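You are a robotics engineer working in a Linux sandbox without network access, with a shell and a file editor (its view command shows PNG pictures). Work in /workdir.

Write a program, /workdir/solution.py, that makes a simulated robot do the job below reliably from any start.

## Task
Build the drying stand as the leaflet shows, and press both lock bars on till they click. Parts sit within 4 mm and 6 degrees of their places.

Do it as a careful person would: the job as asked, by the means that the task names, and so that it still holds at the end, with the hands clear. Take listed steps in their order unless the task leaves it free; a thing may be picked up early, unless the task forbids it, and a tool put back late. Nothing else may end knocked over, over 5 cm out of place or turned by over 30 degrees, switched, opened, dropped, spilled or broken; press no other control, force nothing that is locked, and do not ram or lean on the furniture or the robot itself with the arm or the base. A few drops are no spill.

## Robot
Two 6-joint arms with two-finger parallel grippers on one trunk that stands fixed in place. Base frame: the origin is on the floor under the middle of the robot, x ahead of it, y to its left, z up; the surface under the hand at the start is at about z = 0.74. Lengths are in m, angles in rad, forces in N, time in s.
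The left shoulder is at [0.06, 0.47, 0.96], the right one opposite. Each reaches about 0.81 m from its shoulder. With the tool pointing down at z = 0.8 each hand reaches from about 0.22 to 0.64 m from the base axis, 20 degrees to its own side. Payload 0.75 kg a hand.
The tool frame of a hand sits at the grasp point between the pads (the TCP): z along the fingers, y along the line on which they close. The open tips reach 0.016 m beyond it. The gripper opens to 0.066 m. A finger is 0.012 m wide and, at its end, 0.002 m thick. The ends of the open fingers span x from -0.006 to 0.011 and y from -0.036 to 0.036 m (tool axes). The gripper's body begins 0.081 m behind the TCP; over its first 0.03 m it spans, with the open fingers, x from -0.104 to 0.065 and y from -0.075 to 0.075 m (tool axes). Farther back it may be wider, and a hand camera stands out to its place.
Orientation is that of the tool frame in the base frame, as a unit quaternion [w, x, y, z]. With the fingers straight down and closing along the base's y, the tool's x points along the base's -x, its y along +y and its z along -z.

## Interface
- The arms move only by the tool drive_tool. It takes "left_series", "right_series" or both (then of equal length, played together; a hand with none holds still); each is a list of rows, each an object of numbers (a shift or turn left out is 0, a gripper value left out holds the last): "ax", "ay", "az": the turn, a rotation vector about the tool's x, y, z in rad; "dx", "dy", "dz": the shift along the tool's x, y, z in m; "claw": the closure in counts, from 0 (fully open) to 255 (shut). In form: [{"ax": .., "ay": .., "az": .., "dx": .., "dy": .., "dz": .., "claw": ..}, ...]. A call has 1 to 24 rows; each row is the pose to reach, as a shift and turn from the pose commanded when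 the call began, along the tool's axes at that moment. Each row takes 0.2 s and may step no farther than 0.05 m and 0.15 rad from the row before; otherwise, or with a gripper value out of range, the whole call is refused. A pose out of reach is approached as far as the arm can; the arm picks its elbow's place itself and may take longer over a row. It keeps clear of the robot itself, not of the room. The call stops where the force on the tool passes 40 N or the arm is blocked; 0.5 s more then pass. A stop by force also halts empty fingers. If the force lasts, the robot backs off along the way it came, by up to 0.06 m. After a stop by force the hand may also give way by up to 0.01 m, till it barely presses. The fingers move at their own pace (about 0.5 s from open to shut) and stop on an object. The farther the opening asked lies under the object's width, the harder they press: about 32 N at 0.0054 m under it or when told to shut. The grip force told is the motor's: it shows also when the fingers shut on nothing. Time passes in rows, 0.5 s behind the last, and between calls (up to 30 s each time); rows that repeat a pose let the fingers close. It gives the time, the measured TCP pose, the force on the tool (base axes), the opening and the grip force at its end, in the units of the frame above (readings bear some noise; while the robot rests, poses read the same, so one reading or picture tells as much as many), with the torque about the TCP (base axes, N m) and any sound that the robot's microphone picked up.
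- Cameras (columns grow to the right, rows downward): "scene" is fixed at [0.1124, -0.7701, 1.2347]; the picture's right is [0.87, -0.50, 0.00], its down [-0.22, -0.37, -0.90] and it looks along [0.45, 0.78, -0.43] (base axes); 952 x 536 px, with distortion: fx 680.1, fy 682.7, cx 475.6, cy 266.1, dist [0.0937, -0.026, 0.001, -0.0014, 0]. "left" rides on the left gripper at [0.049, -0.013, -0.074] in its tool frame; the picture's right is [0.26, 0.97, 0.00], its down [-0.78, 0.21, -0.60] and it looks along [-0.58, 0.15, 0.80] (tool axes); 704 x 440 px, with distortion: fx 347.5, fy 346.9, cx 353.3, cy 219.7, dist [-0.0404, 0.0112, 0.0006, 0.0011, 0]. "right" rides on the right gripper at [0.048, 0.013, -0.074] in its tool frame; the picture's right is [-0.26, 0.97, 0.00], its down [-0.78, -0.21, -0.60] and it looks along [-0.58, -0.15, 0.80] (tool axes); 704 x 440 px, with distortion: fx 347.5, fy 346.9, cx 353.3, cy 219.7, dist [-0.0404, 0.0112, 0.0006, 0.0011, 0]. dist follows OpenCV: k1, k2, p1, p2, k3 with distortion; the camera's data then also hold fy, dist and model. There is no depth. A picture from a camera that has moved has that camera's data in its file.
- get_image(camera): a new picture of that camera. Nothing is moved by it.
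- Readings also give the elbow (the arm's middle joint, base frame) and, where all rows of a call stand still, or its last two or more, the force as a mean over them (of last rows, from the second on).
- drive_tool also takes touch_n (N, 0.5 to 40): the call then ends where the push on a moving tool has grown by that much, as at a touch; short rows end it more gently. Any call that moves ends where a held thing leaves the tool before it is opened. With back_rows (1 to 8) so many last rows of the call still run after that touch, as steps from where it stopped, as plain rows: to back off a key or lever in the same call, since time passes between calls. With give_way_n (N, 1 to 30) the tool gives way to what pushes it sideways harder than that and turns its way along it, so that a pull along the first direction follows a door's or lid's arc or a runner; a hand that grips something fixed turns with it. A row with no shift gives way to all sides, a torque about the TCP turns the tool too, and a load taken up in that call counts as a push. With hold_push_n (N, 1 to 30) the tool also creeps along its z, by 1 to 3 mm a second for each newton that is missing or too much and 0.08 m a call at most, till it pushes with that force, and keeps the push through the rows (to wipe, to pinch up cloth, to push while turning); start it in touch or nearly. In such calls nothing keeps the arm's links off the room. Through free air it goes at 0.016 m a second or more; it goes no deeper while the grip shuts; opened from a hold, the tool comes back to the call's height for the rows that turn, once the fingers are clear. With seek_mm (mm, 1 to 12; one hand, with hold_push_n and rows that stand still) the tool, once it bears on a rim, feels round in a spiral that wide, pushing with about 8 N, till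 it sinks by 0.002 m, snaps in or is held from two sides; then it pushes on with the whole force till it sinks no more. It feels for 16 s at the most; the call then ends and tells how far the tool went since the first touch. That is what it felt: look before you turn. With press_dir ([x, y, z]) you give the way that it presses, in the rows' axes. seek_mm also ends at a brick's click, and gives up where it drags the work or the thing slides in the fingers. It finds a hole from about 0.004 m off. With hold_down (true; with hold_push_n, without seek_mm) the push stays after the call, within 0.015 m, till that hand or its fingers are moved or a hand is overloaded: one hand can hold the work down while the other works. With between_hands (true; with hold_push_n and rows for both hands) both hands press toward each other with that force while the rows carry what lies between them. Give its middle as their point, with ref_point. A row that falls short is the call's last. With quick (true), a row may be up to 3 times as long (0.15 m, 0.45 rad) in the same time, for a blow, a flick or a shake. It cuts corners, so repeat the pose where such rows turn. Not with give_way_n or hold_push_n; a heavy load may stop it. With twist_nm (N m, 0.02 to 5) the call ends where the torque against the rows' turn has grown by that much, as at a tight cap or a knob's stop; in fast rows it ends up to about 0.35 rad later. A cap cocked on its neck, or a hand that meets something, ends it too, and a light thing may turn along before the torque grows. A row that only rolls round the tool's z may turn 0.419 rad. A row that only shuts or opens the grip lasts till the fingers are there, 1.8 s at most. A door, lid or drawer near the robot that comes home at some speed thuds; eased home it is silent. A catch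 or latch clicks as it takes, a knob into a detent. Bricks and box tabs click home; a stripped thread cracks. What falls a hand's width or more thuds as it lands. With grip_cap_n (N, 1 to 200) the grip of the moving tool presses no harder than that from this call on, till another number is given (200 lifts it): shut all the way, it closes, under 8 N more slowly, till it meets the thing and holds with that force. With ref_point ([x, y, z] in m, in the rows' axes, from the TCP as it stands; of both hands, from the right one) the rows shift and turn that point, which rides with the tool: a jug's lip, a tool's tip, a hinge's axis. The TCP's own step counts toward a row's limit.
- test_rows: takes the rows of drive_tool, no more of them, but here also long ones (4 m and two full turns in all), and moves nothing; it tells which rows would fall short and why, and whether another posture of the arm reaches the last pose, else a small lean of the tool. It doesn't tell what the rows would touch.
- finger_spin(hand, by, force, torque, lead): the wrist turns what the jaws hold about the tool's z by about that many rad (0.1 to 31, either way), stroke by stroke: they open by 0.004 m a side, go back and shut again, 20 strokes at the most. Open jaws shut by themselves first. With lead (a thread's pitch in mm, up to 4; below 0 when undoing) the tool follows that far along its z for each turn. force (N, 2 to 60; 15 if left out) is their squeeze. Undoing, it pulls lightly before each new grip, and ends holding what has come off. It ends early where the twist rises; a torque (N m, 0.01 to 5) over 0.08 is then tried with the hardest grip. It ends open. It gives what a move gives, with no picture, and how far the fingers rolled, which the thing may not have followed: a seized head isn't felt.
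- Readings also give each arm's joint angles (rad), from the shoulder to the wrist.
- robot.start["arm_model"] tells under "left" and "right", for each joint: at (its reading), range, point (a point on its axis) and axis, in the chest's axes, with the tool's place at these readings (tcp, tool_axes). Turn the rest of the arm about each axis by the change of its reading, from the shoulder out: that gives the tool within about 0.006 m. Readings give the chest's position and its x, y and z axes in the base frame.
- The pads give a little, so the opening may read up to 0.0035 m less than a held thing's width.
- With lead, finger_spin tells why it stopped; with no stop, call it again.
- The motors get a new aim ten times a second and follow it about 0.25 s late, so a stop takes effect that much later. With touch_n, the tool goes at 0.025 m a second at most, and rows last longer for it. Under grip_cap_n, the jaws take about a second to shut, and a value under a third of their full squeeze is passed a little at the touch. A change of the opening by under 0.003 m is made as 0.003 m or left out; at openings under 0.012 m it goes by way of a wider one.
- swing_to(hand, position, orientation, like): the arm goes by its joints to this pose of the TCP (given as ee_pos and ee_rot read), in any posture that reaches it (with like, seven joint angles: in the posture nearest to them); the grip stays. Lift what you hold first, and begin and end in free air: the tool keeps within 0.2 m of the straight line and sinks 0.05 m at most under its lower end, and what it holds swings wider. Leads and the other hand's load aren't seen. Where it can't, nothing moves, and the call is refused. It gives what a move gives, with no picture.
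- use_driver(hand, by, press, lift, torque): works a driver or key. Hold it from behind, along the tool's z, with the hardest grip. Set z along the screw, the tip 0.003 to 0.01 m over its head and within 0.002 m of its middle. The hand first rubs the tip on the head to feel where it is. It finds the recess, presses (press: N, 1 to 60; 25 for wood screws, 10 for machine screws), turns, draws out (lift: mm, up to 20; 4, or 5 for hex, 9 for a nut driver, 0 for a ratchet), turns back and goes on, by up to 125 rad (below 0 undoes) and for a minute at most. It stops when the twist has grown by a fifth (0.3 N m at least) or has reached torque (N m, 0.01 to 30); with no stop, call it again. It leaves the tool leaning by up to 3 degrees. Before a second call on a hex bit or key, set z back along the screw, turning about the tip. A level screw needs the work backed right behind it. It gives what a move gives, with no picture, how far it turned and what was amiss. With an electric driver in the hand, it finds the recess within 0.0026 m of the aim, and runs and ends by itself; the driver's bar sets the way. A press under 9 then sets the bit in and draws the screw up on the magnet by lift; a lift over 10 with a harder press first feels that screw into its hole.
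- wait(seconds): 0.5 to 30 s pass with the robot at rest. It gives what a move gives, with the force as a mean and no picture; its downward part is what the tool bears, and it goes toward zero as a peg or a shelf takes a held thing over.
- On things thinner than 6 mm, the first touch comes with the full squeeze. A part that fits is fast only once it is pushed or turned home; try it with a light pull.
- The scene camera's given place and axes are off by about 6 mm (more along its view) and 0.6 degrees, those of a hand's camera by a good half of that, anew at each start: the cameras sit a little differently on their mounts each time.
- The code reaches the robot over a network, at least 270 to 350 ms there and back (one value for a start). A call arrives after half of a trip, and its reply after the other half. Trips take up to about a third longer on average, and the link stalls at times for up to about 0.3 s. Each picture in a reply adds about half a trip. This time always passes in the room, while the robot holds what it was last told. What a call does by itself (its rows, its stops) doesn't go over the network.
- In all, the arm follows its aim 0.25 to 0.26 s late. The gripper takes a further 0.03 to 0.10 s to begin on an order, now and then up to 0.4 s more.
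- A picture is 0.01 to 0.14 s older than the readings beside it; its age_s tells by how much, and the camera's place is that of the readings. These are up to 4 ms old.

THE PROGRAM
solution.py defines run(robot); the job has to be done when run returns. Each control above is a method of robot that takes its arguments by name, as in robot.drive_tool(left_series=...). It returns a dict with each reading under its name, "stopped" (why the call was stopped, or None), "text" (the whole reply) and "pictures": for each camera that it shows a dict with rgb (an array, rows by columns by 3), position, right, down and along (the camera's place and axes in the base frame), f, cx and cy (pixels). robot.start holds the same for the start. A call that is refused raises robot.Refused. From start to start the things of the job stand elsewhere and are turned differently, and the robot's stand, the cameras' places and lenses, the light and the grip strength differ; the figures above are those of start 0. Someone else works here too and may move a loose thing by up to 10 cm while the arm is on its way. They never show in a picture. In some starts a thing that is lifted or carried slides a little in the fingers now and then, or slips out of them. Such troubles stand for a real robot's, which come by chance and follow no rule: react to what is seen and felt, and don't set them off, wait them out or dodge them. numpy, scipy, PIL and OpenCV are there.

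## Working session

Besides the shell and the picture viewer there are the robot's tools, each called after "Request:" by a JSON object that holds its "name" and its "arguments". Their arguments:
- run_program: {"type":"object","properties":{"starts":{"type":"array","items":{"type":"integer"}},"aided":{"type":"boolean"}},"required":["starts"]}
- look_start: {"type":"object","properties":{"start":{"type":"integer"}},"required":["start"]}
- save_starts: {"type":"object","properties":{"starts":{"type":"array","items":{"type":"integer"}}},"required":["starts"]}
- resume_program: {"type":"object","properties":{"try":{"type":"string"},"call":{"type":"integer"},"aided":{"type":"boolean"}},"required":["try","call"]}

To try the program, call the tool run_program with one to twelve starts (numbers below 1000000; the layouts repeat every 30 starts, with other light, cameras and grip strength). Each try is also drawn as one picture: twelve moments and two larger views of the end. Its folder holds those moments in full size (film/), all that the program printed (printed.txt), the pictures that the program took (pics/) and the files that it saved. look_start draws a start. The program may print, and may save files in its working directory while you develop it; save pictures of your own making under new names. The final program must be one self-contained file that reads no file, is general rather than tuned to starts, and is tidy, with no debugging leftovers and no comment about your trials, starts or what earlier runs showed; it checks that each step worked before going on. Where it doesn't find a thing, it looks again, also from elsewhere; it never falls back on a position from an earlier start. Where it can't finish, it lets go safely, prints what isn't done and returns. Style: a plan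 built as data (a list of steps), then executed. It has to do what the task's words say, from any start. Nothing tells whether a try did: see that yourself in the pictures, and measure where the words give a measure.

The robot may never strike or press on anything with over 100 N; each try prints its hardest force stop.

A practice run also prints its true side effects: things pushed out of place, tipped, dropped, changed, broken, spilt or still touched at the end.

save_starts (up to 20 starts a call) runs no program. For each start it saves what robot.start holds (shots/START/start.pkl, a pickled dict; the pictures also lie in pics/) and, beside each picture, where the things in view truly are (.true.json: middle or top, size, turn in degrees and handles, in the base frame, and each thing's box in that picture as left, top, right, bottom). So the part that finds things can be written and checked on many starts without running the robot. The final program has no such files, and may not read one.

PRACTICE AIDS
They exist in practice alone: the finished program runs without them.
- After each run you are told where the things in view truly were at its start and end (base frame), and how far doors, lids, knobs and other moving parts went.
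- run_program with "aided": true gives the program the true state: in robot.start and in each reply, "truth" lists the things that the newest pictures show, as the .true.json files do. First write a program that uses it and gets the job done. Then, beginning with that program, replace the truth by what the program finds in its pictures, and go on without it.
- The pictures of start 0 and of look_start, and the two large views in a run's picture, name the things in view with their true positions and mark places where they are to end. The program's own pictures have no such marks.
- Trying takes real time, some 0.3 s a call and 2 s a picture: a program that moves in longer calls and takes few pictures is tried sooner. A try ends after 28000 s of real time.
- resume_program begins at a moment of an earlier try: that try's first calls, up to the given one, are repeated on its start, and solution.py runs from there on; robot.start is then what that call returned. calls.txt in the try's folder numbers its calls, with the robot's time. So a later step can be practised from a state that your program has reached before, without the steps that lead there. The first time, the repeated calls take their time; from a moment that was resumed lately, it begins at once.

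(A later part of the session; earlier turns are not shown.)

```bash
cd /workdir/dev && cat src/j_hands*
```

```text
# --------------------------------------------------------------------------
# Handling: looking, picking up, sliding, lowering and letting go
# --------------------------------------------------------------------------

# Patches to search, in the board's axes: middle (x, y) and half size (x, y).
SEARCH_AREAS = [(0, -0.17, 0.19, 0.11), (-0.02, 0, 0.16, 0.14), (-0.02, 0.21, 0.16, 0.11), (0.1, 0, 0.14, 0.14),
                (-0.12, 0.1, 0.1, 0.15), (-0.12, -0.1, 0.1, 0.15), (0, 0.3, 0.18, 0.06), (0.15, -0.15, 0.1, 0.15),
                (0.15, 0.15, 0.1, 0.15)]
# Further heights to search at: across other parts, on the base, on the tray, on top of the stand.
SEARCH_LEVELS = np.array([6, 20, 34, 162]) * MM
# Where a part is lowered, one try after the other, while it lands on the rim of its seat.
PROBES = shift(*np.array([(0, 0), (0, 0), (0, 0), (2, 0), (-2, 0), (0, 2), (0, 0), (0, -2), (3.5, 0), (-3.5, 0)]).T * MM)


def patch(x, y, half_x, half_y):
    return np.array([(x + i * half_x, y + j * half_y, 30 * MM) for i in np.linspace(-1, 1, 6) for j in np.linspace(-1, 1, 6)])


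def misfit(shape, pose, goal):
    """How far a shape's points lie from where they belong, at the most."""
    return np.linalg.norm(apply(pose, shape.vertices) - apply(goal, shape.vertices), axis=1).max()


class Hands:
    def __init__(self, robot):
        self.world = World()
        self.rig = Rig(robot, self.world)
        self.planner = Planner(self.world)
        self.arms = list(self.world.arms.values())
        self.pictures_taken = collections.Counter()
        self.views = collections.defaultdict(list)
        for arm in self.arms:
            self.rig.anchor(arm)

    def other(self, arm):
        return self.arms[arm is self.arms[0]]

    def held(self, arm):
        return next((part for part in self.world.parts if part.holder is arm), None)

    def bodies(self, arm, joints):
        """An arm's bodies and its load, at these joint angles."""
        poses, part = arm.poses(joints, arm.gap), self.held(arm)
        load = [Body(part.shape, poses[2] @ part.local)] if part else []
        return [Body(body.shape, pose) for body, pose in zip(arm.bodies, poses)] + load

    def space(self, arm, gap, scenery=True):
        part, other = self.held(arm), self.other(arm)
        obstacles = self.bodies(other, other.joints) + (self.planner.scenery() if scenery else [])
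        return Space(arm, obstacles, gap, part and Body(part.shape, part.local))

    def moved(self, arm, stop=None):
        """Checks after a move that the load is still held and that the arm was not stopped."""
        part = self.held(arm)
        if part and arm.gap < GRIPS[part.kind].width - 5 * MM:
            part.lay(part.pose, 10, 5)
            part.dropped = True
            self.world.lose(part)
            raise Trouble(f"the {part.kind} is not between the fingers")
        if stop:
            raise Trouble(f"the {arm.name} arm was {stop}")

    def travel(self, arm, joints, gap=None, then=()):
        """Takes an arm to joint angles, first parking the other if that is in the way there or of what then follows."""
        widest = max(arm.gap, gap or 0.0)
        path = None
        if self.space(arm, widest, scenery=False).allows(np.array([joints, *then]), TRAVEL_CLEARANCE):
            path = self.space(arm, widest).route(arm.joints, joints)
        if path is None and joints is not PARKED:
            self.park(self.other(arm))
            path = self.space(arm, widest).route(arm.joints, joints)
        if path is None:
            raise Trouble(f"the {arm.name} arm has no free way")
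        self.moved(arm, self.rig.follow(arm, path, gap))

    def park(self, arm):
        if np.abs(arm.joints - PARKED).max() > 0.05:
            self.travel(arm, PARKED)

    def glide(self, arm, pose, **options):
        self.moved(arm, self.rig.glide(arm, pose, **options))

    def look(self, *arms, focus=None):
        """Takes a picture with each of these hands and updates the belief."""
        pictures = [self.rig.photograph(arm) for arm in arms]
        for arm, picture in zip(arms, pictures):
            self.pictures_taken[arm] += 1
            if self.pictures_taken[arm] <= 3 and not self.held(arm):
                self.world.aim_camera(arm, picture)
        return pictures, self.world.absorb(pictures, focus)

    def overlook(self, arms, points, distances, elevations, views):
        """Brings the best placed of these hands' cameras over some points, for a view that is added to earlier ones."""
        options = [(*self.planner.viewpoint(arm, points, distances, elevations, self.bodies(self.other(arm), PARKED), views), arm)
                   for arm in arms]
        _, joints, arm = min(options, key=lambda option: option[0])
        if joints is None:
            raise Trouble("no camera can get a view")
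        views.append(arm.poses(joints, arm.gap)[2] @ arm.camera.local)
        self.park(self.other(arm))
        self.travel(arm, joints, WIDEST_GAP)
        return arm

    def search(self, *kinds):
        """Looks from above till no thing of these kinds is lost: first where one was last, then all over."""
        world = self.world
        for _ in range(4):
            if world.lost("board"):
                points = apply(world.board.pose, patch(0, 0, 0.24, 0.33))
                world.detect(self.look(self.overlook(self.arms, points, [0.45, 0.52], [62, 74, 85], self.views["board"]))[0][0])
        lasts = [apply(invert(world.board.pose), part.pose[:3, 3]) for part in world.lost(*kinds)]
        areas = [(*place[:2].round(2), size, size) for size in (0.12, 0.15) for place in lasts if place[2] > -0.05]
        for area in areas + SEARCH_AREAS:
            if world.board.found and world.lost(*kinds):
                points, views = apply(world.board.pose, patch(*area)), self.views[area]
                picture = self.look(self.overlook(self.arms, points, [0.28, 0.35, 0.42], [62, 74, 85], views))[0][0]
                thorough = len(views) > 1 or any(part.dropped for part in world.lost(*kinds))
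                world.detect(picture, SEARCH_LEVELS if thorough else ())
        if world.lost(*kinds):
            world.phantoms.clear()

    def watch(self, arm, points, bodies, shunned=()):
        """Brings a free hand's camera close to some points, if it can get there."""
        _, joints = self.planner.viewpoint(arm, points, [0.16, 0.21, 0.27, 0.35], [25, 38, 52], bodies, shunned)
        if joints is not None:
            path = self.space(arm, WIDEST_GAP).route(arm.joints, joints)
            if path is not None:
                self.moved(arm, self.rig.follow(arm, path, WIDEST_GAP))

    def grasp(self, move):
        """Closes a hand on a part, looking twice on the way in. The pinch counts as a miss till it holds."""
        arm, part, grip = move.arm, move.part, GRIPS[move.part.kind]
        planned, offset = part.pose, move.roll @ move.pinch
        above, at = arm.solve(planned @ offset @ shift(z=[-APPROACH, 0]))[0]
        roomy = Space(arm, self.planner.scenery(), WIDEST_GAP).allows(above, 12 * MM)
        if not roomy:
            self.rig.grip(arm, grip.opening)
        self.world.misses.append(planned @ offset)
        self.travel(arm, above, WIDEST_GAP if roomy else None, [at])
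        part.unsettle(1.5, 0.7)
        for back, stride in [(22 * MM, 8 * MM), (LAST_STRETCH, 5 * MM)]:
            verdict = Evidence(self.look(arm, focus=part)[1], part)
            if verdict.count > 25 and not verdict.likely:
                self.world.lose(part)
                self.world.phantoms.append(Body(part.shape, planned))
            if not part.found or misfit(part.shape, part.pose, planned) > 15 * MM:
                raise Trouble(f"the {part.kind} is not where it was")
            self.approach(arm, part, offset @ shift(z=-back), 6 * MM, stride=stride, gap=grip.opening)
        self.approach(arm, part, offset, 1.8 * MM, gap=grip.width + 4 * MM)
        self.rig.grip(arm, 0.0)
        part.put(part.pose @ move.roll)
        part.pinch(arm, move.pinch)
        self.moved(arm)
        self.world.misses.clear()

    def approach(self, arm, part, offset, tolerance, **options):
        """Glides to a pose in a part's axes, a second time if the first falls short."""
        for _ in range(2):
            self.glide(arm, part.pose @ offset, **options)
            if apart(arm.hand.pose, part.pose @ offset)[0] < tolerance:
                return
        if apart(arm.hand.pose, part.pose @ offset)[0] > tolerance + 4 * MM:
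            part.unsettle(5, 3)
            raise Trouble(f"the fingers did not get down beside the {part.kind}")

    def pick(self, move):
        rise = 14 * MM + (ENTRY[move.part.kind] if move.part.parent else 0.0)
        self.grasp(move)
        lifted = shift(z=rise) @ move.arm.hand.pose
        self.glide(move.arm, lifted, stride=5 * MM)
        self.glide(move.arm, lifted @ shift(z=-50 * MM), stride=12 * MM)

    def back_off(self, arm):
        """Draws a hand back from the work, along the fingers or upward, whichever has more room."""
        hand, steps = arm.hand.pose, np.linspace(0.25, 1, 4) * APPROACH
        ways = [hand @ shift(z=-steps), shift(z=steps / 2) @ hand @ shift(z=-steps / 2), shift(z=steps) @ hand]
        rooms = []
        for way in ways:
            joints, strain = arm.solve(way)
            rooms.append(self.space(arm, arm.gap).clearance(joints, 2 * MM).sum() - np.isinf(strain).sum())
        self.glide(arm, ways[np.argmax(rooms)][-1], stride=10 * MM)

    def open_fingers(self, arm, gap):
        self.rig.follow(arm, [arm.joints])
        self.rig.grip(arm, gap)

    def tow(self, move):
        """Pinches the base's end wall, raises that end a little and draws the base along a path."""
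        arm, base = move.arm, move.part
        self.park(self.other(arm))
        self.grasp(move)
        path = base.pose @ invert(move.goal[0]) @ move.goal
        halfway = [between(first, last, share) for first, last in zip(path, path[1:]) for share in (0, 0.5)]
        joints = arm.solve(shift(z=4 * MM) @ np.array([*halfway, path[-1]]) @ invert(base.local))[0]
        stop, aim = self.rig.follow(arm, joints), joints[-1].copy()
        # The soft waist trails far behind when it drags a load.
        for _ in range(2):
            lag = joints[-1, 0] - arm.joints[0]
            if not stop and abs(lag) > 0.006:
                aim[0] += np.clip(lag, -0.04, 0.04)
                stop = self.rig.follow(arm, [aim])
        stop = stop or self.rig.glide(arm, shift(z=-3 * MM) @ arm.hand.pose)
        reached = base.pose
        self.open_fingers(arm, GRIPS["base"].opening + 2 * MM)
        base.lay(shift(*reached[:2, 3], self.world.board.pose[2, 3]) @ turn("z", heading(reached)), 10, 5)
        self.world.board.unsettle(1, 0.3)
        self.back_off(arm)
        self.moved(arm, stop)

    def placing(self, arm, goals, goal_costs=0.0):
        """The goal, and the twin of it, that a hand can best bring its load to."""
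        part = self.held(arm)
        twins = GRIPS[part.kind].twins
        hands = np.reshape(goals, (-1, 1, 4, 4)) @ twins @ invert(part.local)
        costs = reach(arm, hands) + np.reshape(goal_costs, (-1, 1))
        costs = self.planner.approachable(arm, part.kind, shift(z=2 * MM) @ hands, costs, self.planner.scenery(), leeway=3 * MM)
        if not np.isfinite(costs).any():
            raise Trouble(f"the {part.kind} can't be put down as it is held")
        goal, twin = np.unravel_index(costs.argmin(), costs.shape)
        return np.reshape(goals, (-1, 4, 4))[goal], twins[twin]

    def lay_down(self, arm, goals, goal_costs=0.0, tipping=IDENTITY):
        """Lays what a hand holds at the best of some spots: flat, or tipped so that it falls onto its next side."""
        part = self.held(arm)
        goal, twin = self.placing(arm, goals @ tipping, goal_costs)
        above, at = arm.solve(shift(z=[HOVER + 10 * MM, 0]) @ goal @ twin @ invert(part.local))[0]
        self.travel(arm, above, then=[at])
        part.unsettle(2, 1.5)
        self.look(arm)
        self.glide(arm, goal @ twin @ invert(part.local), stride=5 * MM)
        self.open_fingers(arm, GRIPS[part.kind].opening)
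        part.lay(goal @ invert(tipping), 4, 3)
        self.back_off(arm)
        self.look(arm, focus=part)

    def put_aside(self, arm, tipping=IDENTITY):
        """Lays what a hand holds wherever there is room."""
        self.glide(arm, shift(z=HOVER) @ arm.hand.pose)
        spots, rooms = self.planner.spots(self.held(arm), self.planner.parts(), 25 * MM, 6 * MM)
        self.lay_down(arm, spots, np.interp(rooms, [6 * MM, 30 * MM], [2, 0]), tipping)

    def insert(self, arm, seat):
        """Lowers what a hand holds into a seat of the stand, watched by both cameras, and lets go."""
        part, base, watcher = self.held(arm), self.world.base, self.other(arm)
        entry, twin, aim = ENTRY[part.kind], self.placing(arm, base.pose @ seat)[1], seat

        def hand(height):
            return shift(z=height) @ base.pose @ aim @ twin @ invert(part.local)

        def miss():
            offsets = apply(part.pose @ invert(twin), LEADS[part.kind]) - apply(base.pose @ aim, LEADS[part.kind])
            return np.linalg.norm(offsets[:, :2], axis=1).max(), offsets[:, 2].max()

        above, at, behind = arm.solve(hand([entry + HOVER, 0, 0]) @ shift(z=[0, 0, -APPROACH]))[0]
        self.travel(arm, above, then=[at])
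        points = part.shape.probes[part.shape.probes[:, 2] < 60 * MM]
        points = apply(shift(z=entry + 5 * MM) @ base.pose @ seat, points[::1 + len(points) // 30])
        bodies = [body for joints in (above, at, behind) for body in self.bodies(arm, joints)]
        self.watch(watcher, points, bodies)
        part.unsettle(2, 1.5)
        self.look(arm, watcher)
        self.glide(arm, hand(entry + 8 * MM))
        for attempt, aim in enumerate(PROBES @ seat):
            if attempt % 4 == 2:
                self.watch(watcher, points, bodies, [arm.camera.pose, watcher.camera.pose])
                part.unsettle(2, 1.5)
            part.unsettle(0.3, 0.2)
            self.look(arm, watcher)
            for _ in range(4):
                self.glide(arm, hand(entry + 2.5 * MM), stride=4 * MM)
                if miss()[0] < 0.7 * MM:
                    break
            self.glide(arm, hand(max(entry - 6 * MM, -1 * MM)), stride=4 * MM)
            part.unsettle(0.5, 0.5)
            base.unsettle(0.3, 0.1)
            self.look(arm, watcher)
            if miss()[1] < entry - 2.5 * MM:
                break
            self.glide(arm, shift(z=5 * MM) @ arm.hand.pose)
        else:
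            raise Trouble(f"the {part.kind} does not go in")
        self.glide(arm, hand(0), stride=4 * MM, push=-5 * UP)
        if part.kind == "bar":
            self.press(arm)
        self.open_fingers(arm, GRIPS[part.kind].opening)
        part.put(part.pose @ invert(twin), spread(1.5, 1.2))
        part.holder, part.dropped = None, False
        part.attach(base)
        base.unsettle(1, 0.5)
        self.back_off(arm)
        self.look(arm, watcher)

    def press(self, arm):
        """Pushes down, harder each time, till there is a click."""
        joints = arm.joints
        for force in (28, 40, 52, 62):
            if not self.rig.clicked:
                self.rig.follow(arm, [joints], push=-force * UP)

    def tap(self, part):
        """Presses on the top of a part with shut fingers."""
        top = shift(*apply(part.pose, part.shape.middle + part.shape.half * UP))
        hands = products(top, turn("z", degrees(np.arange(0, 360, 20))), turn("y", degrees(-45, -30, -15, 0, 15, 30, 45)), DOWN, invert(TIP))
        costs = np.array([self.planner.approachable(arm, "rail", hands, reach(arm, hands), self.planner.scenery(part))
                          for arm in self.arms])
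        if costs.min() == np.inf:
            raise Trouble(f"no hand can press on the {part.kind}")
        side, index = np.unravel_index(costs.argmin(), costs.shape)
        arm, offset = self.arms[side], invert(part.pose) @ hands[index]
        above, at = arm.solve(hands[index] @ shift(z=[-APPROACH, 0]))[0]
        self.travel(arm, above, WIDEST_GAP, [at])
        self.look(arm)
        self.approach(arm, part, shift(z=6 * MM) @ offset, 1.8 * MM, gap=0.0)
        self.glide(arm, part.pose @ offset, stride=3 * MM, push=-5 * UP)
        self.press(arm)
        self.back_off(arm)
```

```bash
cd /workdir/dev && cat src/i_plan*
```

```text
# --------------------------------------------------------------------------
# Planning: which hand takes which part how, and where the base should stand
# --------------------------------------------------------------------------

HALF_TURNS = turn("z", degrees(0, 180))
APPROACH = 70 * MM
LAST_STRETCH = 5 * MM
HOVER = 30 * MM
HEADROOM = 50 * MM
WORST_COST = 15.0
RELAY_COST = 2.5
TOW_COST = 0.9
HITCH_X = 113.3


class Grip:
    """The ways to pinch one kind of part: poses of the hand in the part's axes.

    Lengths are given in mm and angles in degrees, for the part as it lies.
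    Twins are the turns that leave the part looking the same. With a roll, the
    hand comes from aside, and the pads square the part as they close.
    """

    def __init__(self, kind, width, opening, height, places, yaws, tilts, twins=HALF_TURNS, rolls=(0,)):
        self.width, self.opening, self.twins = width * MM, opening * MM, twins
        pivot = invert(LYING[kind]) @ shift(z=2 * height * MM)
        self.rolls = pivot @ shift(z=(width / 2 + 2) * MM * np.abs(np.sin(degrees(rolls)))) @ turn("x", degrees(rolls)) @ invert(pivot)
        tips = products(shift(np.array(places) * MM, 0, height * MM), turn("z", degrees(yaws)),
                        shift(z=5 * MM * np.abs(np.sin(degrees(tilts)))) @ turn("y", degrees(tilts)))
        self.hands = invert(LYING[kind]) @ tips @ DOWN @ invert(TIP)
        self.costs = np.abs(tips[:, 0, 3] - places[0] * MM) / (100 * MM) + np.abs(rolls)[:, None, None] / 6

    def around(self, poses):
        """Poses of the hand, by pose of the part, twin and pinch."""
        return np.reshape(poses, (-1, 1, 1, 4, 4)) @ (self.twins[:, None] @ self.hands)


GRIPS = {
    "base": Grip("base", 14, 21.5, 12, [HITCH_X], [90, -90], [-35, -18, 0, 18, 35]),
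    "tray": Grip("tray", 10, 26, 9, [0], [0], [-35, -25, -12, 0, 12, 25, 35]),
    "upright": Grip("upright", 44, 56, 2, [-3], [0, 180], [-35, -27, -15, 0, 15, 30, 40]),
    "rail": Grip("rail", 10, 20, 3, [0, 40, -40, 65, -65], [0], [-35, -20, 0, 20, 35],
                 products(HALF_TURNS, turn("x", degrees(0, 10, -10, 20, -20, 32, -32, 44, -44)))),
    "bar": Grip("bar", 16, 26, 2, [0, 20, -20], [0], [-38, -28, -15, 0, 15, 28, 38], rolls=(0, 12, -12, 21, -21)),
}

# How far above their seats the parts first meet the stand.
ENTRY = {"tray": RECESS_DEPTH, "upright": SLOT_DEPTH, "rail": UPRIGHT_TOP - NOTCH_Z, "bar": PEG_HEIGHT}
# The points of each part that have to find their way in.
LEADS = {"tray": lift(rectangle(*TRAY[:2]), 0), "upright": lift(rectangle(UPRIGHT_THICK, STEM_WIDTH), 0),
         "rail": lift(rectangle(2 * SLOT_X, 0), 0), "bar": lift(rectangle(0, 64 * MM), 0)}

# A part's way in a hand to a goal, which is either the seat with that number or a spot to lay it down at.
Transfer = collections.namedtuple("Transfer", "cost arm part pinch goal seat roll", defaults=[None] * 5 + [IDENTITY])
IMPOSSIBLE = Transfer(np.inf)


def cheapest(moves):
    return min(moves, key=lambda move: move.cost, default=IMPOSSIBLE)


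def awkwardness(hands):
    """What speaks against a hand's being turned like this."""
    lean = np.arccos(np.clip(-hands[..., 2, 2], -1, 1))
    return np.where(lean < 95 * DEG, 0.5 * lean ** 2 + 2 * hands[..., 2, 1] ** 2 - 0.15 * hands[..., 2, 0], np.inf)


def reach(arm, hands):
    """How hard it is for an arm to have its hand at and above these poses."""
    costs = []
    for poses in batches(hands.reshape(-1, 4, 4)):
        (joints, strain), (raised, raised_strain) = arm.solve(poses), arm.solve(shift(z=HEADROOM) @ poses)
        smooth = np.abs(raised - joints).max(-1) < 0.6
        costs.append(np.where(smooth, np.maximum(strain, 0.5 * raised_strain) + awkwardness(poses), np.inf))
    return np.concatenate(costs).reshape(hands.shape[:-2])


def rough_reach(arm, bases, hands):
    """The same by the arm's stretch and the trunk alone, by pose of the base and pose of the hand in the base's axes."""
    shoulders, poses = apply(invert(bases), [arm.shoulder])[:, 0], hands.reshape(-1, 4, 4)
    spans = [cdist(shoulders, (poses @ shift(z=-WRIST_TO_TCP))[:, :3, 3] + rise * UP) for rise in (0, HEADROOM)]
    costs = np.maximum(stretch(spans[0]), 0.5 * stretch(spans[1])) + awkwardness(poses)
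    points, (front, _, top) = apply(poses, arm.hand.shape.probes), TRUNK.shape.solids[0].max(0) + 12 * MM
    low = points[..., 2] < top - BOARD_Z
    for index in np.flatnonzero(low.any(1)):
        costs[apply(bases, points[index, low[index]])[..., 0].min(1) < front, index] = np.inf
    return costs.reshape(-1, *hands.shape[:-2])


def tow_paths():
    """Paths of the base, in its own axes, as one end is drawn along a straight line and the other trails."""
    hitch, wheelbase = HITCH_X * MM, HITCH_X * MM + BASE[0] / 2
    courses, lengths = degrees(np.arange(-180, 180, 18))[:, None], np.arange(15) * 14 * MM
    skews = 2 * np.arctan(np.tan(-courses / 2) * np.exp(-lengths / wheelbase))
    paths = shift(hitch) @ turn("z", courses) @ shift(lengths) @ turn("z", skews) @ shift(-hitch)
    return HALF_TURNS[:, None, None] @ paths @ HALF_TURNS[:, None, None]


class Yard:
    """Where a series of tows can bring the base, past the other things on the board."""

    PATHS = tow_paths()
    CORNERS = lift(rectangle(*BASE[:2]), 0)
    OUTLINE = np.concatenate([*(along(*side, 15 * MM) for side in zip(CORNERS, np.roll(CORNERS, 1, 0))),
                              0.98 * CORNERS, lift(rectangle(BASE[0] + 12 * MM, 12 * MM), 0)])

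    def __init__(self, world, others):
        self.world, grip = world, GRIPS["base"]
        self.fine, self.coarse = (world.grid(cell, (0.3, 0.33)) for cell in (3 * MM, 20 * MM))
        points = self.fine.reshape(-1, 3) + 9 * MM * UP
        gaps = [other.shape.distance(apply(invert(other.pose), points)) for other in [TRUNK, world.cradles, *others]]
        self.rooms = np.min(gaps, 0).reshape(self.fine.shape[:2])
        hitches = products(shift(*self.coarse.reshape(-1, 3).T), turn("z", degrees(np.arange(0, 180, 15))), shift(-HITCH_X * MM))
        efforts = [reach(arm, hitches[:, None] @ grip.hands).min(1) for arm in world.arms.values()]
        self.efforts = np.min(efforts, 0).reshape(*self.coarse.shape[:2], -1)

    @staticmethod
    def cells(grid, points):
        cells = ((points - grid[0, 0])[..., :2] / (grid[1, 0, 0] - grid[0, 0, 0])).round().astype(int)
        return tuple(np.moveaxis(np.clip(cells, 0, np.array(grid.shape[:2]) - 1), -1, 0))

    def room(self, poses):
        """The gap to other things, and the overhang."""
        gaps = [self.rooms[self.cells(self.fine, apply(batch, self.OUTLINE))].min(-1) for batch in batches(poses)]
        return np.concatenate(gaps), self.world.overhang(apply(poses, self.CORNERS)).max(-1)

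    def effort(self, poses, ends):
        hitches = poses[:, :3, 3] + poses[:, :3, 0] * HITCH_X * MM * (1 - 2 * ends[:, None])
        headings = (np.arctan2(poses[:, 1, 0], poses[:, 0, 0]) / (15 * DEG)).round().astype(int) % 12
        return self.efforts[(*self.cells(self.coarse, hitches), headings)]

    def tows(self, starts):
        """All tows from some poses, as columns: last pose, cost, and indices of start, end, course and length."""
        least, most = self.room(self.world.base.pose[None])
        ways, columns = np.indices((len(starts), *self.PATHS.shape[:2])).reshape(3, -1).T, []
        efforts = self.effort(starts[ways[:, 0]], ways[:, 1])
        for length in range(1, self.PATHS.shape[2]):
            poses = starts[ways[:, 0]] @ self.PATHS[ways[:, 1], ways[:, 2], length]
            (rooms, overhangs), efforts = self.room(poses), np.maximum(efforts, self.effort(poses, ways[:, 1]))
            free = (rooms > min(6 * MM, least - 2 * MM)) & (overhangs < max(20 * MM, most + 5 * MM)) & (efforts < 6)
            ways, efforts = ways[free], efforts[free]
            columns.append((poses[free], TOW_COST + 0.3 * efforts + 0.02 * length, np.c_[ways, np.full(len(ways), length)]))
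        return [np.concatenate(column) for column in zip(*columns)]

    def explore(self, starts, costs):
        """The poses that lie within a few tows of some poses, their costs, and from which of these they are reached."""
        poses, origins, fresh = starts, np.arange(len(starts)), np.arange(len(starts))
        for _ in range(3):
            reached, extra, ways = self.tows(poses[fresh])
            count, before = len(poses), fresh[ways[:, 0]]
            poses, costs, origins = np.r_[poses, reached], np.r_[costs, costs[before] + extra], np.r_[origins, origins[before]]
            order = np.argsort(costs)
            kept = order[np.unique((slot_places(poses[order]) / (20 * MM)).round() @ 100.0 ** np.arange(4), return_index=True)[1]]
            poses, costs, origins, fresh = poses[kept], costs[kept], origins[kept], np.flatnonzero(kept >= count)
        rooms, overhangs = self.room(poses)
        return poses, costs + np.interp(rooms, [6 * MM, 30 * MM], [2.5, 0]) + np.interp(overhangs, [0, 20 * MM, 40 * MM], [0, 1, 5]), origins


def slot_places(bases):
    return apply(bases, SLOTS[:, :3, 3])[..., :2].reshape(-1, 4)


class Planner:
    """Plans for the parts as they lie or, in a rehearsal, for stand-ins of them."""

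    def __init__(self, world, stand_ins=None):
        self.world, self.stand_ins = world, stand_ins
        self.arms = list(world.arms.values())

    def parts(self, *without):
        parts = self.stand_ins or [part for part in self.world.parts if part.found and not part.holder]
        return [part for part in parts if part not in without]

    def scenery(self, *without):
        world = self.world
        return [TRUNK, world.surroundings, world.board, world.cradles, *self.parts(*without)]

    def after(self, move):
        """A planner for the time after a move, and the stand-in of the part that was moved."""
        stand_in = Body(move.part.shape, move.goal, move.part.kind)
        return Planner(self.world, [*self.parts(move.part), stand_in]), stand_in

    def viewpoint(self, arm, points, distances, elevations, bodies=(), shunned=()):
        """The cost and the joint angles of the best view of some points for a
        hand's camera, past these bodies and away from the shunned poses."""
        joints, costs = viewpoints(arm, points.mean(0), distances, elevations)
        hand, here, lens = arm.hand.pose, arm.camera.pose, self.world.lenses[arm]
        cameras = arm.poses(joints, arm.gap)[2] @ arm.camera.local
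        fingers = [Body(finger.shape, hand @ shift(y=sign * WIDEST_GAP / 2)) for finger, sign in zip(arm.fingers, (1, -1))]
        seen = apply(here @ invert(cameras), points).reshape(-1, 3)
        shown = (lens.holds(lens.project(seen)[0], 25) & ~hidden(seen, here[:3, 3], fingers)).reshape(-1, len(points))
        eyes = cameras[:, :3, 3]
        costs = costs + 0.15 * np.linalg.norm(joints - arm.joints, axis=1) + 4 * np.linalg.norm(eyes - points.mean(0), axis=1)
        for camera in shunned:
            costs += np.interp(np.linalg.norm(eyes - camera[:3, 3], axis=1), [0.05, 0.15], [2, 0])
            costs += np.interp(cameras[:, :3, 0] @ camera[:3, 0], [0.3, 1], [0, 1])
        chosen = np.argsort(costs - 6 * shown.mean(1))[:800]
        space = Space(arm, [*self.scenery(), *bodies], WIDEST_GAP)
        chosen = chosen[space.clearance(joints[chosen], 30 * MM) >= 30 * MM][:60]
        views = [(costs[index] - 6 * (shown[index] & ~hidden(points, eyes[index], space.obstacles)).mean(), joints[index])
                 for index in chosen]
        return min(views, key=lambda view: view[0], default=(np.inf, None))

    @staticmethod
    def approachable(arm, kind, hands, costs, obstacles, short=0.0, leeway=0.0, enough=40):
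        """The costs, made infinite but for the cheapest poses that the open hand can get to, or that far short of.
        The leeway is taken off the margins."""
        flat, poses = costs.ravel(), hands.reshape(-1, 4, 4)
        order, free = np.argsort(flat)[:np.isfinite(flat).sum()], np.full(flat.shape, np.inf)
        space = Space(arm, obstacles, GRIPS[kind].opening)
        while len(order) and np.isfinite(free).sum() < enough:
            chosen, order = order[:150], order[150:]
            for back, margin in [(short, 0.0), (APPROACH / 2, 4 * MM), (APPROACH, 5 * MM)]:
                joints, strain = arm.solve(poses[chosen] @ shift(z=-back))
                chosen = chosen[np.isfinite(strain) & (space.clearance(joints, margin) >= margin - leeway)]
            free[chosen] = flat[chosen]
        return free.reshape(costs.shape)

    def picks(self, arm, part):
        """The cost of picking a part up, by roll, twin and pinch."""
        grip = GRIPS[part.kind]
        hands = grip.around(part.pose @ grip.rolls)
        costs = reach(arm, hands) + grip.costs
        for miss in self.world.misses:
            costs += np.interp(np.abs(apply(hands - miss, [(0, 0, 0), (0.02, 0, -0.05)])).max((-1, -2)), [10 * MM, 40 * MM], [1, 0])
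        return self.approachable(arm, part.kind, hands, costs, self.scenery(part), LAST_STRETCH)

    def places(self, arm, kind, goals, obstacles, extra=0.0):
        """The cost of putting a part down, by goal, twin and pinch."""
        hands = GRIPS[kind].around(goals)
        return self.approachable(arm, kind, hands, reach(arm, hands) + extra, obstacles)

    def transfers(self, parts, targets):
        """For each target (goals, their costs and further obstacles) the best
        way to bring one of the parts to one of its goals."""
        kind, grip, best = parts[0].kind, GRIPS[parts[0].kind], [IMPOSSIBLE] * len(targets)
        for arm in self.arms:
            picks = np.array([self.picks(arm, part) for part in parts])
            for index, (goals, goal_costs, obstacles) in enumerate(targets):
                totals = self.places(arm, kind, goals, self.scenery(*parts) + obstacles,
                                     picks.min((0, 1, 2)) + np.reshape(goal_costs, (-1, 1, 1)))
                if totals.min(initial=np.inf) < best[index].cost:
                    goal, _, pinch = np.unravel_index(totals.argmin(), totals.shape)
                    part, roll, twin = np.unravel_index(picks[..., pinch].argmin(), picks.shape[:3])
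                    hold = grip.twins[twin] @ grip.hands[pinch]
                    best[index] = Transfer(totals.min(), arm, parts[part], hold, goals[goal], roll=grip.rolls[roll])
        return best

    def spots(self, part, others, spacing, room, turns=360):
        """Poses at which a part could lie on the board with some room around it, and the room there."""
        xs, ys = (np.arange(-size / 2, size / 2, spacing) for size in BOARD[:2])
        poses = products(shift(xs), shift(y=ys), turn("z", degrees(np.arange(0, turns, 15))), LYING[part.kind])
        poses = poses[(np.abs(apply(poses, part.shape.vertices)[..., :2]) < BOARD[:2] / 2).all((1, 2))]
        poses, rooms = self.world.board.pose @ poses, np.full(len(poses), np.inf)
        for other in [self.world.cradles, *others]:
            rooms = np.minimum(rooms, separation(part.shape, poses, other))
            poses, rooms = poses[rooms > room], rooms[rooms > room]
        return poses, rooms

    def relay(self, part, goal):
        """The best way to lay a part down where a new pinch can bring it to a goal."""
        spots, rooms = self.spots(part, self.parts(part), 25 * MM, 12 * MM, 360 if part.kind == "upright" else 180)
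        if part.kind == "rail":
            spots, rooms = (array[::1 + len(array) // 100] for array in (spots, rooms))
        onward, obstacles = np.full(len(spots), np.inf), self.scenery(part)
        hands = GRIPS[part.kind].around(spots)
        for arm in self.arms:
            totals = reach(arm, hands) + self.places(arm, part.kind, goal, obstacles)[0].min(0)
            totals[totals > totals.min((1, 2), keepdims=True)] = np.inf
            onward = np.minimum(onward, self.approachable(arm, part.kind, hands, totals, obstacles, enough=600).min((1, 2)))
        costs = onward + np.interp(rooms, [12 * MM, 30 * MM], [0.6, 0]) + RELAY_COST / 2
        return self.transfers([part], [(spots[costs < np.inf], costs[costs < np.inf], [])])[0]

    def direct(self, parts, seats, index):
        return self.transfers(parts, [(seats[[index]], 0.0, [])])[0]._replace(seat=index)

    def fill(self, parts, seats, index):
        """The best way to bring one of the parts to a seat: directly, or by laying it down first."""
        move = self.direct(parts, seats, index)
        return cheapest([move, *(self.relay(part, seats[index]) for part in parts[:2] if move.cost > RELAY_COST)])

    def next_move(self, parts, seats, seated):
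        """The next move toward filling the seats with the parts, where some seats (by number) hold a part already.
        The seat that would be the hardest to fill last is taken first."""
        if parts[0].kind == "upright":
            return self.upright_moves(parts, seats, seated)[0]
        free = [index for index in range(len(seats)) if index not in seated]
        rest = [[Body(parts[0].shape, seats[other]) for other in free if other != index] for index in free]
        moves = self.transfers(parts, [(seats[[index]], 0.0, bodies) for index, bodies in zip(free * 2, [[]] * len(free) + rest)])
        choice = np.minimum([move.cost for move in moves], WORST_COST).reshape(2, -1).sum(0).argmax()
        return self.fill(parts, seats, free[choice]) if moves[choice].cost > RELAY_COST else moves[choice]._replace(seat=free[choice])

    def upright_moves(self, parts, seats, seated):
        """The first move of the easiest way to stand the uprights up, and the cost of them all.
        An upright may stand in one slot for a while, to go on to the other from there."""
        best, bound = IMPOSSIBLE, np.inf
        for part, index in itertools.product(parts, {0, 1} - set(seated)):
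            move = self.fill([part], seats, index) if bound > 1.5 * RELAY_COST else self.direct([part], seats, index)
            total = move.cost
            if total < bound and len(parts) > 1:
                planner, standing = self.after(move._replace(goal=seats[index]))
                rest = planner.upright_moves([other for other in parts if other is not part], seats, {index: standing})[1]
                total += min(rest, 2 * WORST_COST)
            if total < bound:
                best, bound = move, total
        for index, standing in seated.items():
            move = self.direct([standing], seats, 1 - index) if bound > 1.5 * RELAY_COST else IMPOSSIBLE
            if move.cost + 1 < bound:
                total = move.cost + 1 + self.after(move)[0].fill(parts, seats, index).cost
                if total < bound:
                    best, bound = move, total
        return best, bound

    def rehearse(self, base, kind):
        """The cost of fitting the parts of one kind with the base at a pose and all earlier kinds fitted."""
        earlier = list(SEATS)[:list(SEATS).index(kind)]
        stand = [Body(SHAPES["base"], base), *(Body(SHAPES[each], base @ seat) for each in earlier for seat in SEATS[each])]
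        planner = Planner(self.world, stand + [part for part in self.parts() if part.kind not in ["base", *earlier]])
        loose, seats, seated, total = [part for part in self.parts() if part.kind == kind], base @ SEATS[kind], {}, 0.0
        if kind == "upright" and loose:
            return min(planner.upright_moves(loose, seats, seated)[1], 4 * WORST_COST)
        for _ in range(2 * len(loose)):
            move = planner.next_move(loose, seats, seated) if loose else IMPOSSIBLE
            if move.cost == np.inf:
                break
            planner, stand_in = planner.after(move)
            total += move.cost
            loose.remove(move.part)
            if move.seat is None:
                loose.insert(0, stand_in)
            else:
                seated[move.seat] = stand_in
        return total + 2 * WORST_COST * len(loose)

    def estimate(self, bases, kind):
        """The same by reach alone, for many poses of the base."""
        parts, grip = [part.pose for part in self.parts() if part.kind == kind], GRIPS[kind]
        if not parts:
            return np.zeros(len(bases))
        picks = np.array([reach(arm, grip.around(parts)).min(1) + grip.costs[0] for arm in self.arms])[:, :, None, None]
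        totals, orders = [], list(itertools.permutations(range(len(SEATS[kind])), len(parts)))
        for batch in batches(bases, 300):
            places = np.array([rough_reach(arm, batch, grip.around(SEATS[kind])).min(2) for arm in self.arms])[:, None]
            direct = (picks + places).min((0, -1))
            passed_on = np.minimum(direct.min(-1, keepdims=True), 3 * RELAY_COST) if kind == "upright" else RELAY_COST
            table = np.minimum(direct, (np.minimum(picks.min(-1), passed_on) + places.min(-1)).min(0) + RELAY_COST)
            totals.append(np.min([table[range(len(parts)), :, order].sum(0) for order in orders], 0))
        return np.minimum(np.concatenate(totals), 2 * WORST_COST * len(parts))

    def tow(self, end, course, length, fitted):
        """The best hold for a tow, with the base's path as the move's goal."""
        base, grip = self.world.base, GRIPS["base"]
        path, pinches = base.pose @ Yard.PATHS[end, course, :length + 1], grip.twins[end] @ grip.hands
        moves = [Transfer(cost, arm, base, pinch, path)
                 for arm in self.arms for cost, pinch in zip(reach(arm, path[:, None] @ pinches).max(0), pinches) if cost < np.inf]
        for move in sorted(moves, key=lambda move: move.cost):
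            joints = move.arm.solve(path @ move.pinch)[0]
            if np.abs(np.diff(joints, axis=0)).max() < 1 and Space(move.arm, self.scenery(*fitted), grip.opening).allows(joints, 2 * MM):
                return move
        return IMPOSSIBLE

    def base_move(self, kinds, intended=None):
        """The first of some tows that make fitting these kinds of parts easier by more than they cost,
        and the pose that they lead to. A pose that was intended before is favoured."""
        base, best = self.world.base, (None, None)
        fitted = [part for part in self.parts() if base in (part, part.parent)]
        bound = sum(self.rehearse(base.pose, kind) for kind in kinds) - 2.0
        if bound < TOW_COST:
            return best
        yard = Yard(self.world, self.parts(*fitted))
        firsts, costs, ways = yard.tows(base.pose[None])
        moves = [self.tow(*way[1:], fitted) for way in ways]
        possible = [index for index, move in enumerate(moves) if move.cost < np.inf]
        if not possible:
            return best
        spots, costs, origins = yard.explore(firsts[possible], costs[possible])
        estimates = {kind: self.estimate(spots, kind) for kind in kinds}
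        hopes, places = sum(estimates.values()) + costs, slot_places(spots)
        for tried in range(40):
            favoured = intended is not None and tried < 2
            index = (hopes + np.abs(places - slot_places(intended)).max(1) / (8 * MM) if favoured else hopes).argmin()
            if hopes.min() + 0.3 * tried >= bound:
                break
            total = hopes[index] - 1.5 * favoured
            for kind in sorted(kinds, key=["tray", "bar", "upright", "rail"].index):
                if total < bound:
                    total += self.rehearse(spots[index], kind) - estimates[kind][index]
            if total < bound:
                best, bound = (moves[possible[origins[index]]]._replace(cost=total), spots[index]), total
            letdown = np.clip(total - hopes[index], 0, 10)
            hopes += np.interp(np.abs(places - places[index]).max(1), [25 * MM, 70 * MM], [0.3 * letdown, 0], left=np.inf)
        return best
```

```bash
cd /workdir/dev && cat src/h_rig* src/g_space* src/a_geom*
```

```text
# --------------------------------------------------------------------------
# Driving the robot
# --------------------------------------------------------------------------

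# How far a joint gives per N m, and how far its friction lets it trail its aim.
SOFTNESS = np.array([0.0014, 0.0014, 0.00105, 0.005, 0.005, 0.01])
PLAY = np.array([0.0023, 0.0033, 0.007, 0.003, 0.003, 0.003])
PLAY_PER_LOAD = np.array([0, 0.00083, 0, 0, 0, 0])
ROWS_PER_CALL = 24


class Trouble(Exception):
    """A step did not go as it should; it may be tried again."""


def quaternion(pose):
    x, y, z, w = Rotation.from_matrix(pose[:3, :3]).as_quat()
    return [float(value) for value in (w, x, y, z)]


class Rig:
    """The robot's controls, in terms of the world's true poses."""

    def __init__(self, robot, world):
        self.robot, self.world = robot, world
        self.aims = {}
        self.reply = None
        self.clicked = False
        self.take(robot.start)

    def take(self, reply):
        self.reply = reply
        self.clicked |= any(sound in str(reply.get("heard")) for sound in ("snap", "click"))
        for name, arm in self.world.arms.items():
            joints = np.delete(np.array(reply[name + "_joint angles"], float), 2)
            slopes = arm.chain.jacobian(joints)[:3]
            miss = reply[name + "_ee_pos"] - arm.chain.tool(joints)[:3, 3]
            arm.set_joints(joints + slopes.T @ np.linalg.solve(slopes @ slopes.T + 0.02 * np.eye(3), miss))
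            arm.set_gap(reply[name + "_finger_gap"])

    def force(self, arm):
        return np.array(self.reply[arm.name + "_force"])

    def photograph(self, arm):
        arm.hand.loosen(spread(0.1, 0.06))
        return self.world.develop(arm, self.robot.get_image(camera=arm.name)["pictures"][arm.name])

    @staticmethod
    def aim_for(arm, joints, lean=0.0, push=np.zeros(3)):
        """The pose to command so that the soft joints come to rest at these angles."""
        load = arm.chain.load(joints)
        torque = arm.chain.jacobian(joints)[:3].T @ push
        lean = np.clip(lean + torque / 0.3, -1, 1)
        return arm.chain.tool(joints + SOFTNESS * (torque - load) + (PLAY + PLAY_PER_LOAD * np.abs(load)) * lean)

    def anchor(self, arm):
        """Makes the commanded pose known exactly, by swinging to where the arm is."""
        aim = self.aim_for(arm, arm.joints)
        try:
            self.take(self.robot.swing_to(hand=arm.name, position=aim[:3, 3].tolist(), orientation=quaternion(aim),
                                          like=np.insert(arm.joints, 2, 0).tolist()))
            self.aims[arm] = aim
        except self.robot.Refused:
            self.aims.setdefault(arm, aim)

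    def send(self, arm, aims, gap=None, **options):
        """Commands poses, one a row. Gives the reason if the robot stopped."""
        poses = [self.aims[arm]]
        for aim in aims:
            distance, angle = apart(poses[-1], aim)
            count = int(max(distance / 0.045, angle / 0.125)) + 1
            poses += [between(poses[-1], aim, share) for share in np.arange(1, count + 1) / count]
        claw = {} if gap is None else {"claw": int(round(255 * (1 - np.clip(gap / WIDEST_GAP, 0, 1))))}
        for first in range(1, len(poses), ROWS_PER_CALL):
            batch, into = poses[first:first + ROWS_PER_CALL], invert(self.aims[arm])
            rows = [dict(zip(("dx", "dy", "dz", "ax", "ay", "az"), to_twist(into @ pose).tolist()), **claw) for pose in batch]
            self.take(self.robot.drive_tool(**{arm.name + "_series": rows}, **options))
            self.aims[arm] = batch[-1]
            reason = self.reply["stopped"] or ("short of its aim" if "out of reach" in self.reply["text"] else None)
            if reason:
                self.aims[arm] = arm.chain.tool(arm.joints)
                self.anchor(arm)
                return reason
        return None

    def follow(self, arm, path, gap=None, push=np.zeros(3)):
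        """Moves along joint angles, leading each joint by its friction. It ends
        pushing with the given force or, without one, with the joints at ease."""
        aims, lean = [], np.zeros(6)
        for previous, joints in zip([arm.joints, *path], path):
            lean = np.clip(lean + (joints - previous) / 0.001, -1, 1)
            aims.append(self.aim_for(arm, joints, lean))
        return self.send(arm, aims + [aims[-1], self.aim_for(arm, path[-1], 0.0, push)], gap)

    def glide(self, arm, pose, stride=8 * MM, gap=None, push=np.zeros(3)):
        """Moves the hand straight to a pose."""
        start = arm.hand.pose
        distance, angle = apart(start, pose)
        count = int(max(distance / stride, angle / 0.06)) + 1
        path, _ = arm.solve(np.array([between(start, pose, share) for share in np.arange(1, count + 1) / count]))
        return self.follow(arm, np.unwrap([arm.joints, *path], axis=0)[1:], gap, push)

    def grip(self, arm, gap):
        """Opens or shuts the fingers, and waits till they stand."""
        for _ in range(3):
            self.send(arm, [self.aims[arm]] * 2, gap)
            if abs(arm.gap - gap) < 2 * MM or (gap < arm.gap and self.reply[arm.name + "_finger_force"] > 15):
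                break


# --------------------------------------------------------------------------
# Free space: clearances, routes and viewpoints
# --------------------------------------------------------------------------

PARKED = np.array([0.45, -0.25, 1.75, 0.0, 1.35, 0.45])
TRAVEL_CLEARANCE = 22 * MM
DETOURS = products(shift(z=[0, 0.05, 0.11, 0.19]), shift([0, 0.06, -0.06, 0, 0], [0, 0, 0, 0.06, -0.06]))
GAZES = turn("x", degrees(-18, -8, 6))


def separation(shape, poses, obstacle, limit=30 * MM):
    """The gap between a shape at each of some poses and an obstacle, up to a limit."""
    other, slack = obstacle.shape, shape.margin + obstacle.shape.margin
    gaps, into = np.full(len(poses), limit), invert(obstacle.pose)
    near = np.flatnonzero(other.beside(apply(into, apply(poses, shape.middle[None])[:, 0]), shape.radius + slack + limit))
    if len(near):
        relative = into @ poses[near]
        for solid, points in [(other, apply(relative, shape.probes)), (shape, apply(invert(relative), other.probes))]:
            rows, columns = np.nonzero(solid.beside(points, slack + limit))
            np.minimum.at(gaps, near[rows], solid.distance(points[rows, columns]) - slack)
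    return gaps


def joint_path(chain, start, end, stride=30 * MM):
    """Evenly spaced joint angles after the start, in steps that fit a row."""
    tools = chain.tool(np.linspace(start, end, 9))
    distance, angle = np.max([apart(*pair) for pair in zip(tools, tools[1:])], 0) * 8
    return np.linspace(start, end, int(max(distance / stride, angle / 0.11)) + 2)[1:]


class Body:
    """A shape at a given pose."""

    def __init__(self, shape, pose, kind=None):
        self.shape, self.pose, self.kind = shape, pose, kind


TRUNK = Body(trunk_shape(), IDENTITY)


class Space:
    """The room that one arm has, with what it carries (a shape and its pose in the hand)."""

    def __init__(self, arm, obstacles, gap, load=None):
        self.arm, self.gap, self.load = arm, gap, load
        self.obstacles = [Body(obstacle.shape, obstacle.pose) for obstacle in obstacles]

    def gaps(self, joints, limit):
        """The gaps at each row of joint angles, for one pair of bodies after the other."""
        movers = list(zip([body.shape for body in self.arm.bodies], self.arm.poses(np.atleast_2d(joints), self.gap)))[1:]
        if self.load:
            movers.append((self.load.shape, movers[1][1] @ self.load.pose))
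        for (shape, poses), obstacle in itertools.product(movers[::-1], self.obstacles):
            yield separation(shape, poses, obstacle, limit)
        # The robot guards its trunk by the readings, not by the true poses.
        yield separation(self.arm.hand.shape, self.arm.chain.tool(np.atleast_2d(joints)), TRUNK, limit)

    def clearance(self, joints, limit=TRAVEL_CLEARANCE):
        return np.min(list(self.gaps(joints, limit)), 0)

    def allows(self, joints, margin):
        return all((gaps >= margin).all() for gaps in self.gaps(joints, max(np.max(margin), 0.0)))

    def route(self, start, goal):
        """Joint angles along a free way, by places above both ends where needed; None without one."""
        chain = self.arm.chain
        tools = chain.tool(np.array([start, goal]))
        at_ends = self.clearance([start, goal]) - 3 * MM

        def free_leg(first, last):
            leg = joint_path(chain, first, last)
            away = np.linalg.norm(chain.tool(leg)[:, None, :3, 3] - tools[:, :3, 3], axis=2)
            return self.allows(leg, np.minimum((at_ends + 0.1 * away).min(1), TRAVEL_CLEARANCE))

        def exits(joints, tool):
            vias, strain = chain.solve(products(DETOURS, tool, shift(z=[0, -50 * MM])))
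            vias = vias[np.isfinite(strain) & (np.abs(vias - joints).max(1) < 1.2)]
            return [joints, *(via for via in [*vias[1:], PARKED] if free_leg(joints, via))]

        if free_leg(start, goal):
            return joint_path(chain, start, goal)
        ways = [np.array([start, *vias, goal]) for vias in itertools.product(exits(start, tools[0]), exits(goal, tools[1]))]
        ways.sort(key=lambda way: np.linalg.norm(np.diff(way, axis=0)[:, :3], axis=1).sum())
        for way in ways[:20] + ways[20::1 + len(ways) // 150] + [np.array([start, PARKED, PARKED, goal])]:
            if all(free_leg(way[leg], way[leg + 1]) for leg in (1, 0, 2)):
                return np.concatenate([joint_path(chain, *leg) for leg in zip(way, way[1:])])
        return None


def viewpoints(arm, target, distances, elevations):
    """Joint angles at which the hand's camera faces a point, and their strain."""
    cameras = products(shift(*target), turn("z", degrees(np.arange(0, 360, 20))), turn("y", np.pi / 2 + degrees(elevations)),
                       shift(z=-np.array(distances)), turn("z", degrees(np.arange(0, 360, 30))), GAZES)
    joints, strain = arm.solve(cameras @ invert(arm.camera.local))
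    return joints[strain < 1.5], strain[strain < 1.5]


"""Builds the drying stand: tray, two uprights, four rails, two lock bars.

The poses of the parts, the cameras and the arms' reading errors are kept in
one Kalman filter that is fed by matching the parts' outlines to pictures.
The job is a list of steps (PLAN, at the end); each step is looked at before
it is done and checked afterwards.
"""
import collections
import itertools

import cv2
import numpy as np
from scipy.spatial import ConvexHull
from scipy.spatial.distance import cdist
from scipy.spatial.transform import Rotation

cv2.setNumThreads(1)

MM = 0.001
DEG = np.pi / 180
TABLE_Z = 0.74
UP = np.array([0.0, 0.0, 1.0])
IDENTITY = np.eye(4)


# --------------------------------------------------------------------------
# Poses (4 x 4 matrices, or stacks of them) and twists (shift, turn)
# --------------------------------------------------------------------------

def shift(x=0.0, y=0.0, z=0.0):
    pose = np.zeros(np.broadcast(x, y, z).shape + (4, 4)) + IDENTITY
    pose[..., 0, 3], pose[..., 1, 3], pose[..., 2, 3] = x, y, z
    return pose


def turn(axis, angle):
    i, j = {"x": (1, 2), "y": (2, 0), "z": (0, 1)}[axis]
    pose = np.zeros(np.shape(angle) + (4, 4)) + IDENTITY
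    pose[..., i, i] = pose[..., j, j] = np.cos(angle)
    pose[..., j, i] = np.sin(angle)
    pose[..., i, j] = -pose[..., j, i]
    return pose


def invert(pose):
    inverse = pose.copy()
    inverse[..., :3, :3] = pose[..., :3, :3].swapaxes(-1, -2)
    inverse[..., :3, 3:] = -inverse[..., :3, :3] @ pose[..., :3, 3:]
    return inverse


def products(*factors):
    """All products of one pose from each factor, as one stack of poses."""
    poses = IDENTITY[None]
    for factor in factors:
        poses = (poses[:, None] @ np.reshape(factor, (-1, 4, 4))).reshape(-1, 4, 4)
    return poses


def batches(array, size=10000):
    return np.array_split(array, 1 + len(array) // size)


def degrees(*values):
    return np.radians(np.hstack(values))


def from_twist(twist):
    pose = shift(*twist[:3])
    pose[:3, :3] = cv2.Rodrigues(np.array(twist[3:], float))[0]
    return pose


def to_twist(pose):
    return np.r_[pose[:3, 3], cv2.Rodrigues(pose[:3, :3].copy())[0].ravel()]


def apply(pose, points):
    if pose.ndim > 2:
        rows = pose[..., :3, :].reshape(-1, 4)
        return (rows[:, :3] @ np.transpose(points) + rows[:, 3:]).reshape(*pose.shape[:-2], 3, len(points)).swapaxes(-1, -2)
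    return np.asarray(points, float) @ pose[:3, :3].T + pose[:3, 3]


def adjoint(pose):
    """Maps a twist in the pose's own axes to one about the world's origin."""
    out = np.zeros((6, 6))
    out[:3, :3] = out[3:, 3:] = pose[:3, :3]
    out[:3, 3:] = np.cross(pose[:3, 3], pose[:3, :3].T).T
    return out


def between(start, end, share):
    return start @ from_twist(share * to_twist(invert(start) @ end))


def apart(one, other):
    """Distance and angle between two poses."""
    twist = to_twist(invert(one) @ other)
    return np.linalg.norm(twist[:3]), np.linalg.norm(twist[3:])


def heading(pose, axis=0):
    return np.arctan2(pose[1, axis], pose[0, axis])


def wrap(angle):
    return (angle + np.pi) % (2 * np.pi) - np.pi


def unit(vectors):
    return vectors / (np.linalg.norm(vectors, axis=-1, keepdims=True) + 1e-12)


def dot(one, other):
    return (one * other).sum(-1)


def step(value):
    return 0.5 + 0.5 * np.tanh(0.5 * value)


def spread(shifts, turns):
    """Covariance of a twist from its deviations in mm and degrees."""
    return np.diag(np.r_[np.ones(3) * shifts * MM, np.ones(3) * turns * DEG] ** 2)


def own_axes(pose, covariance):
    """A twist's covariance, given along the world's axes, along the pose's."""
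    both = np.kron(np.eye(2), pose[:3, :3])
    return both.T @ covariance @ both
```

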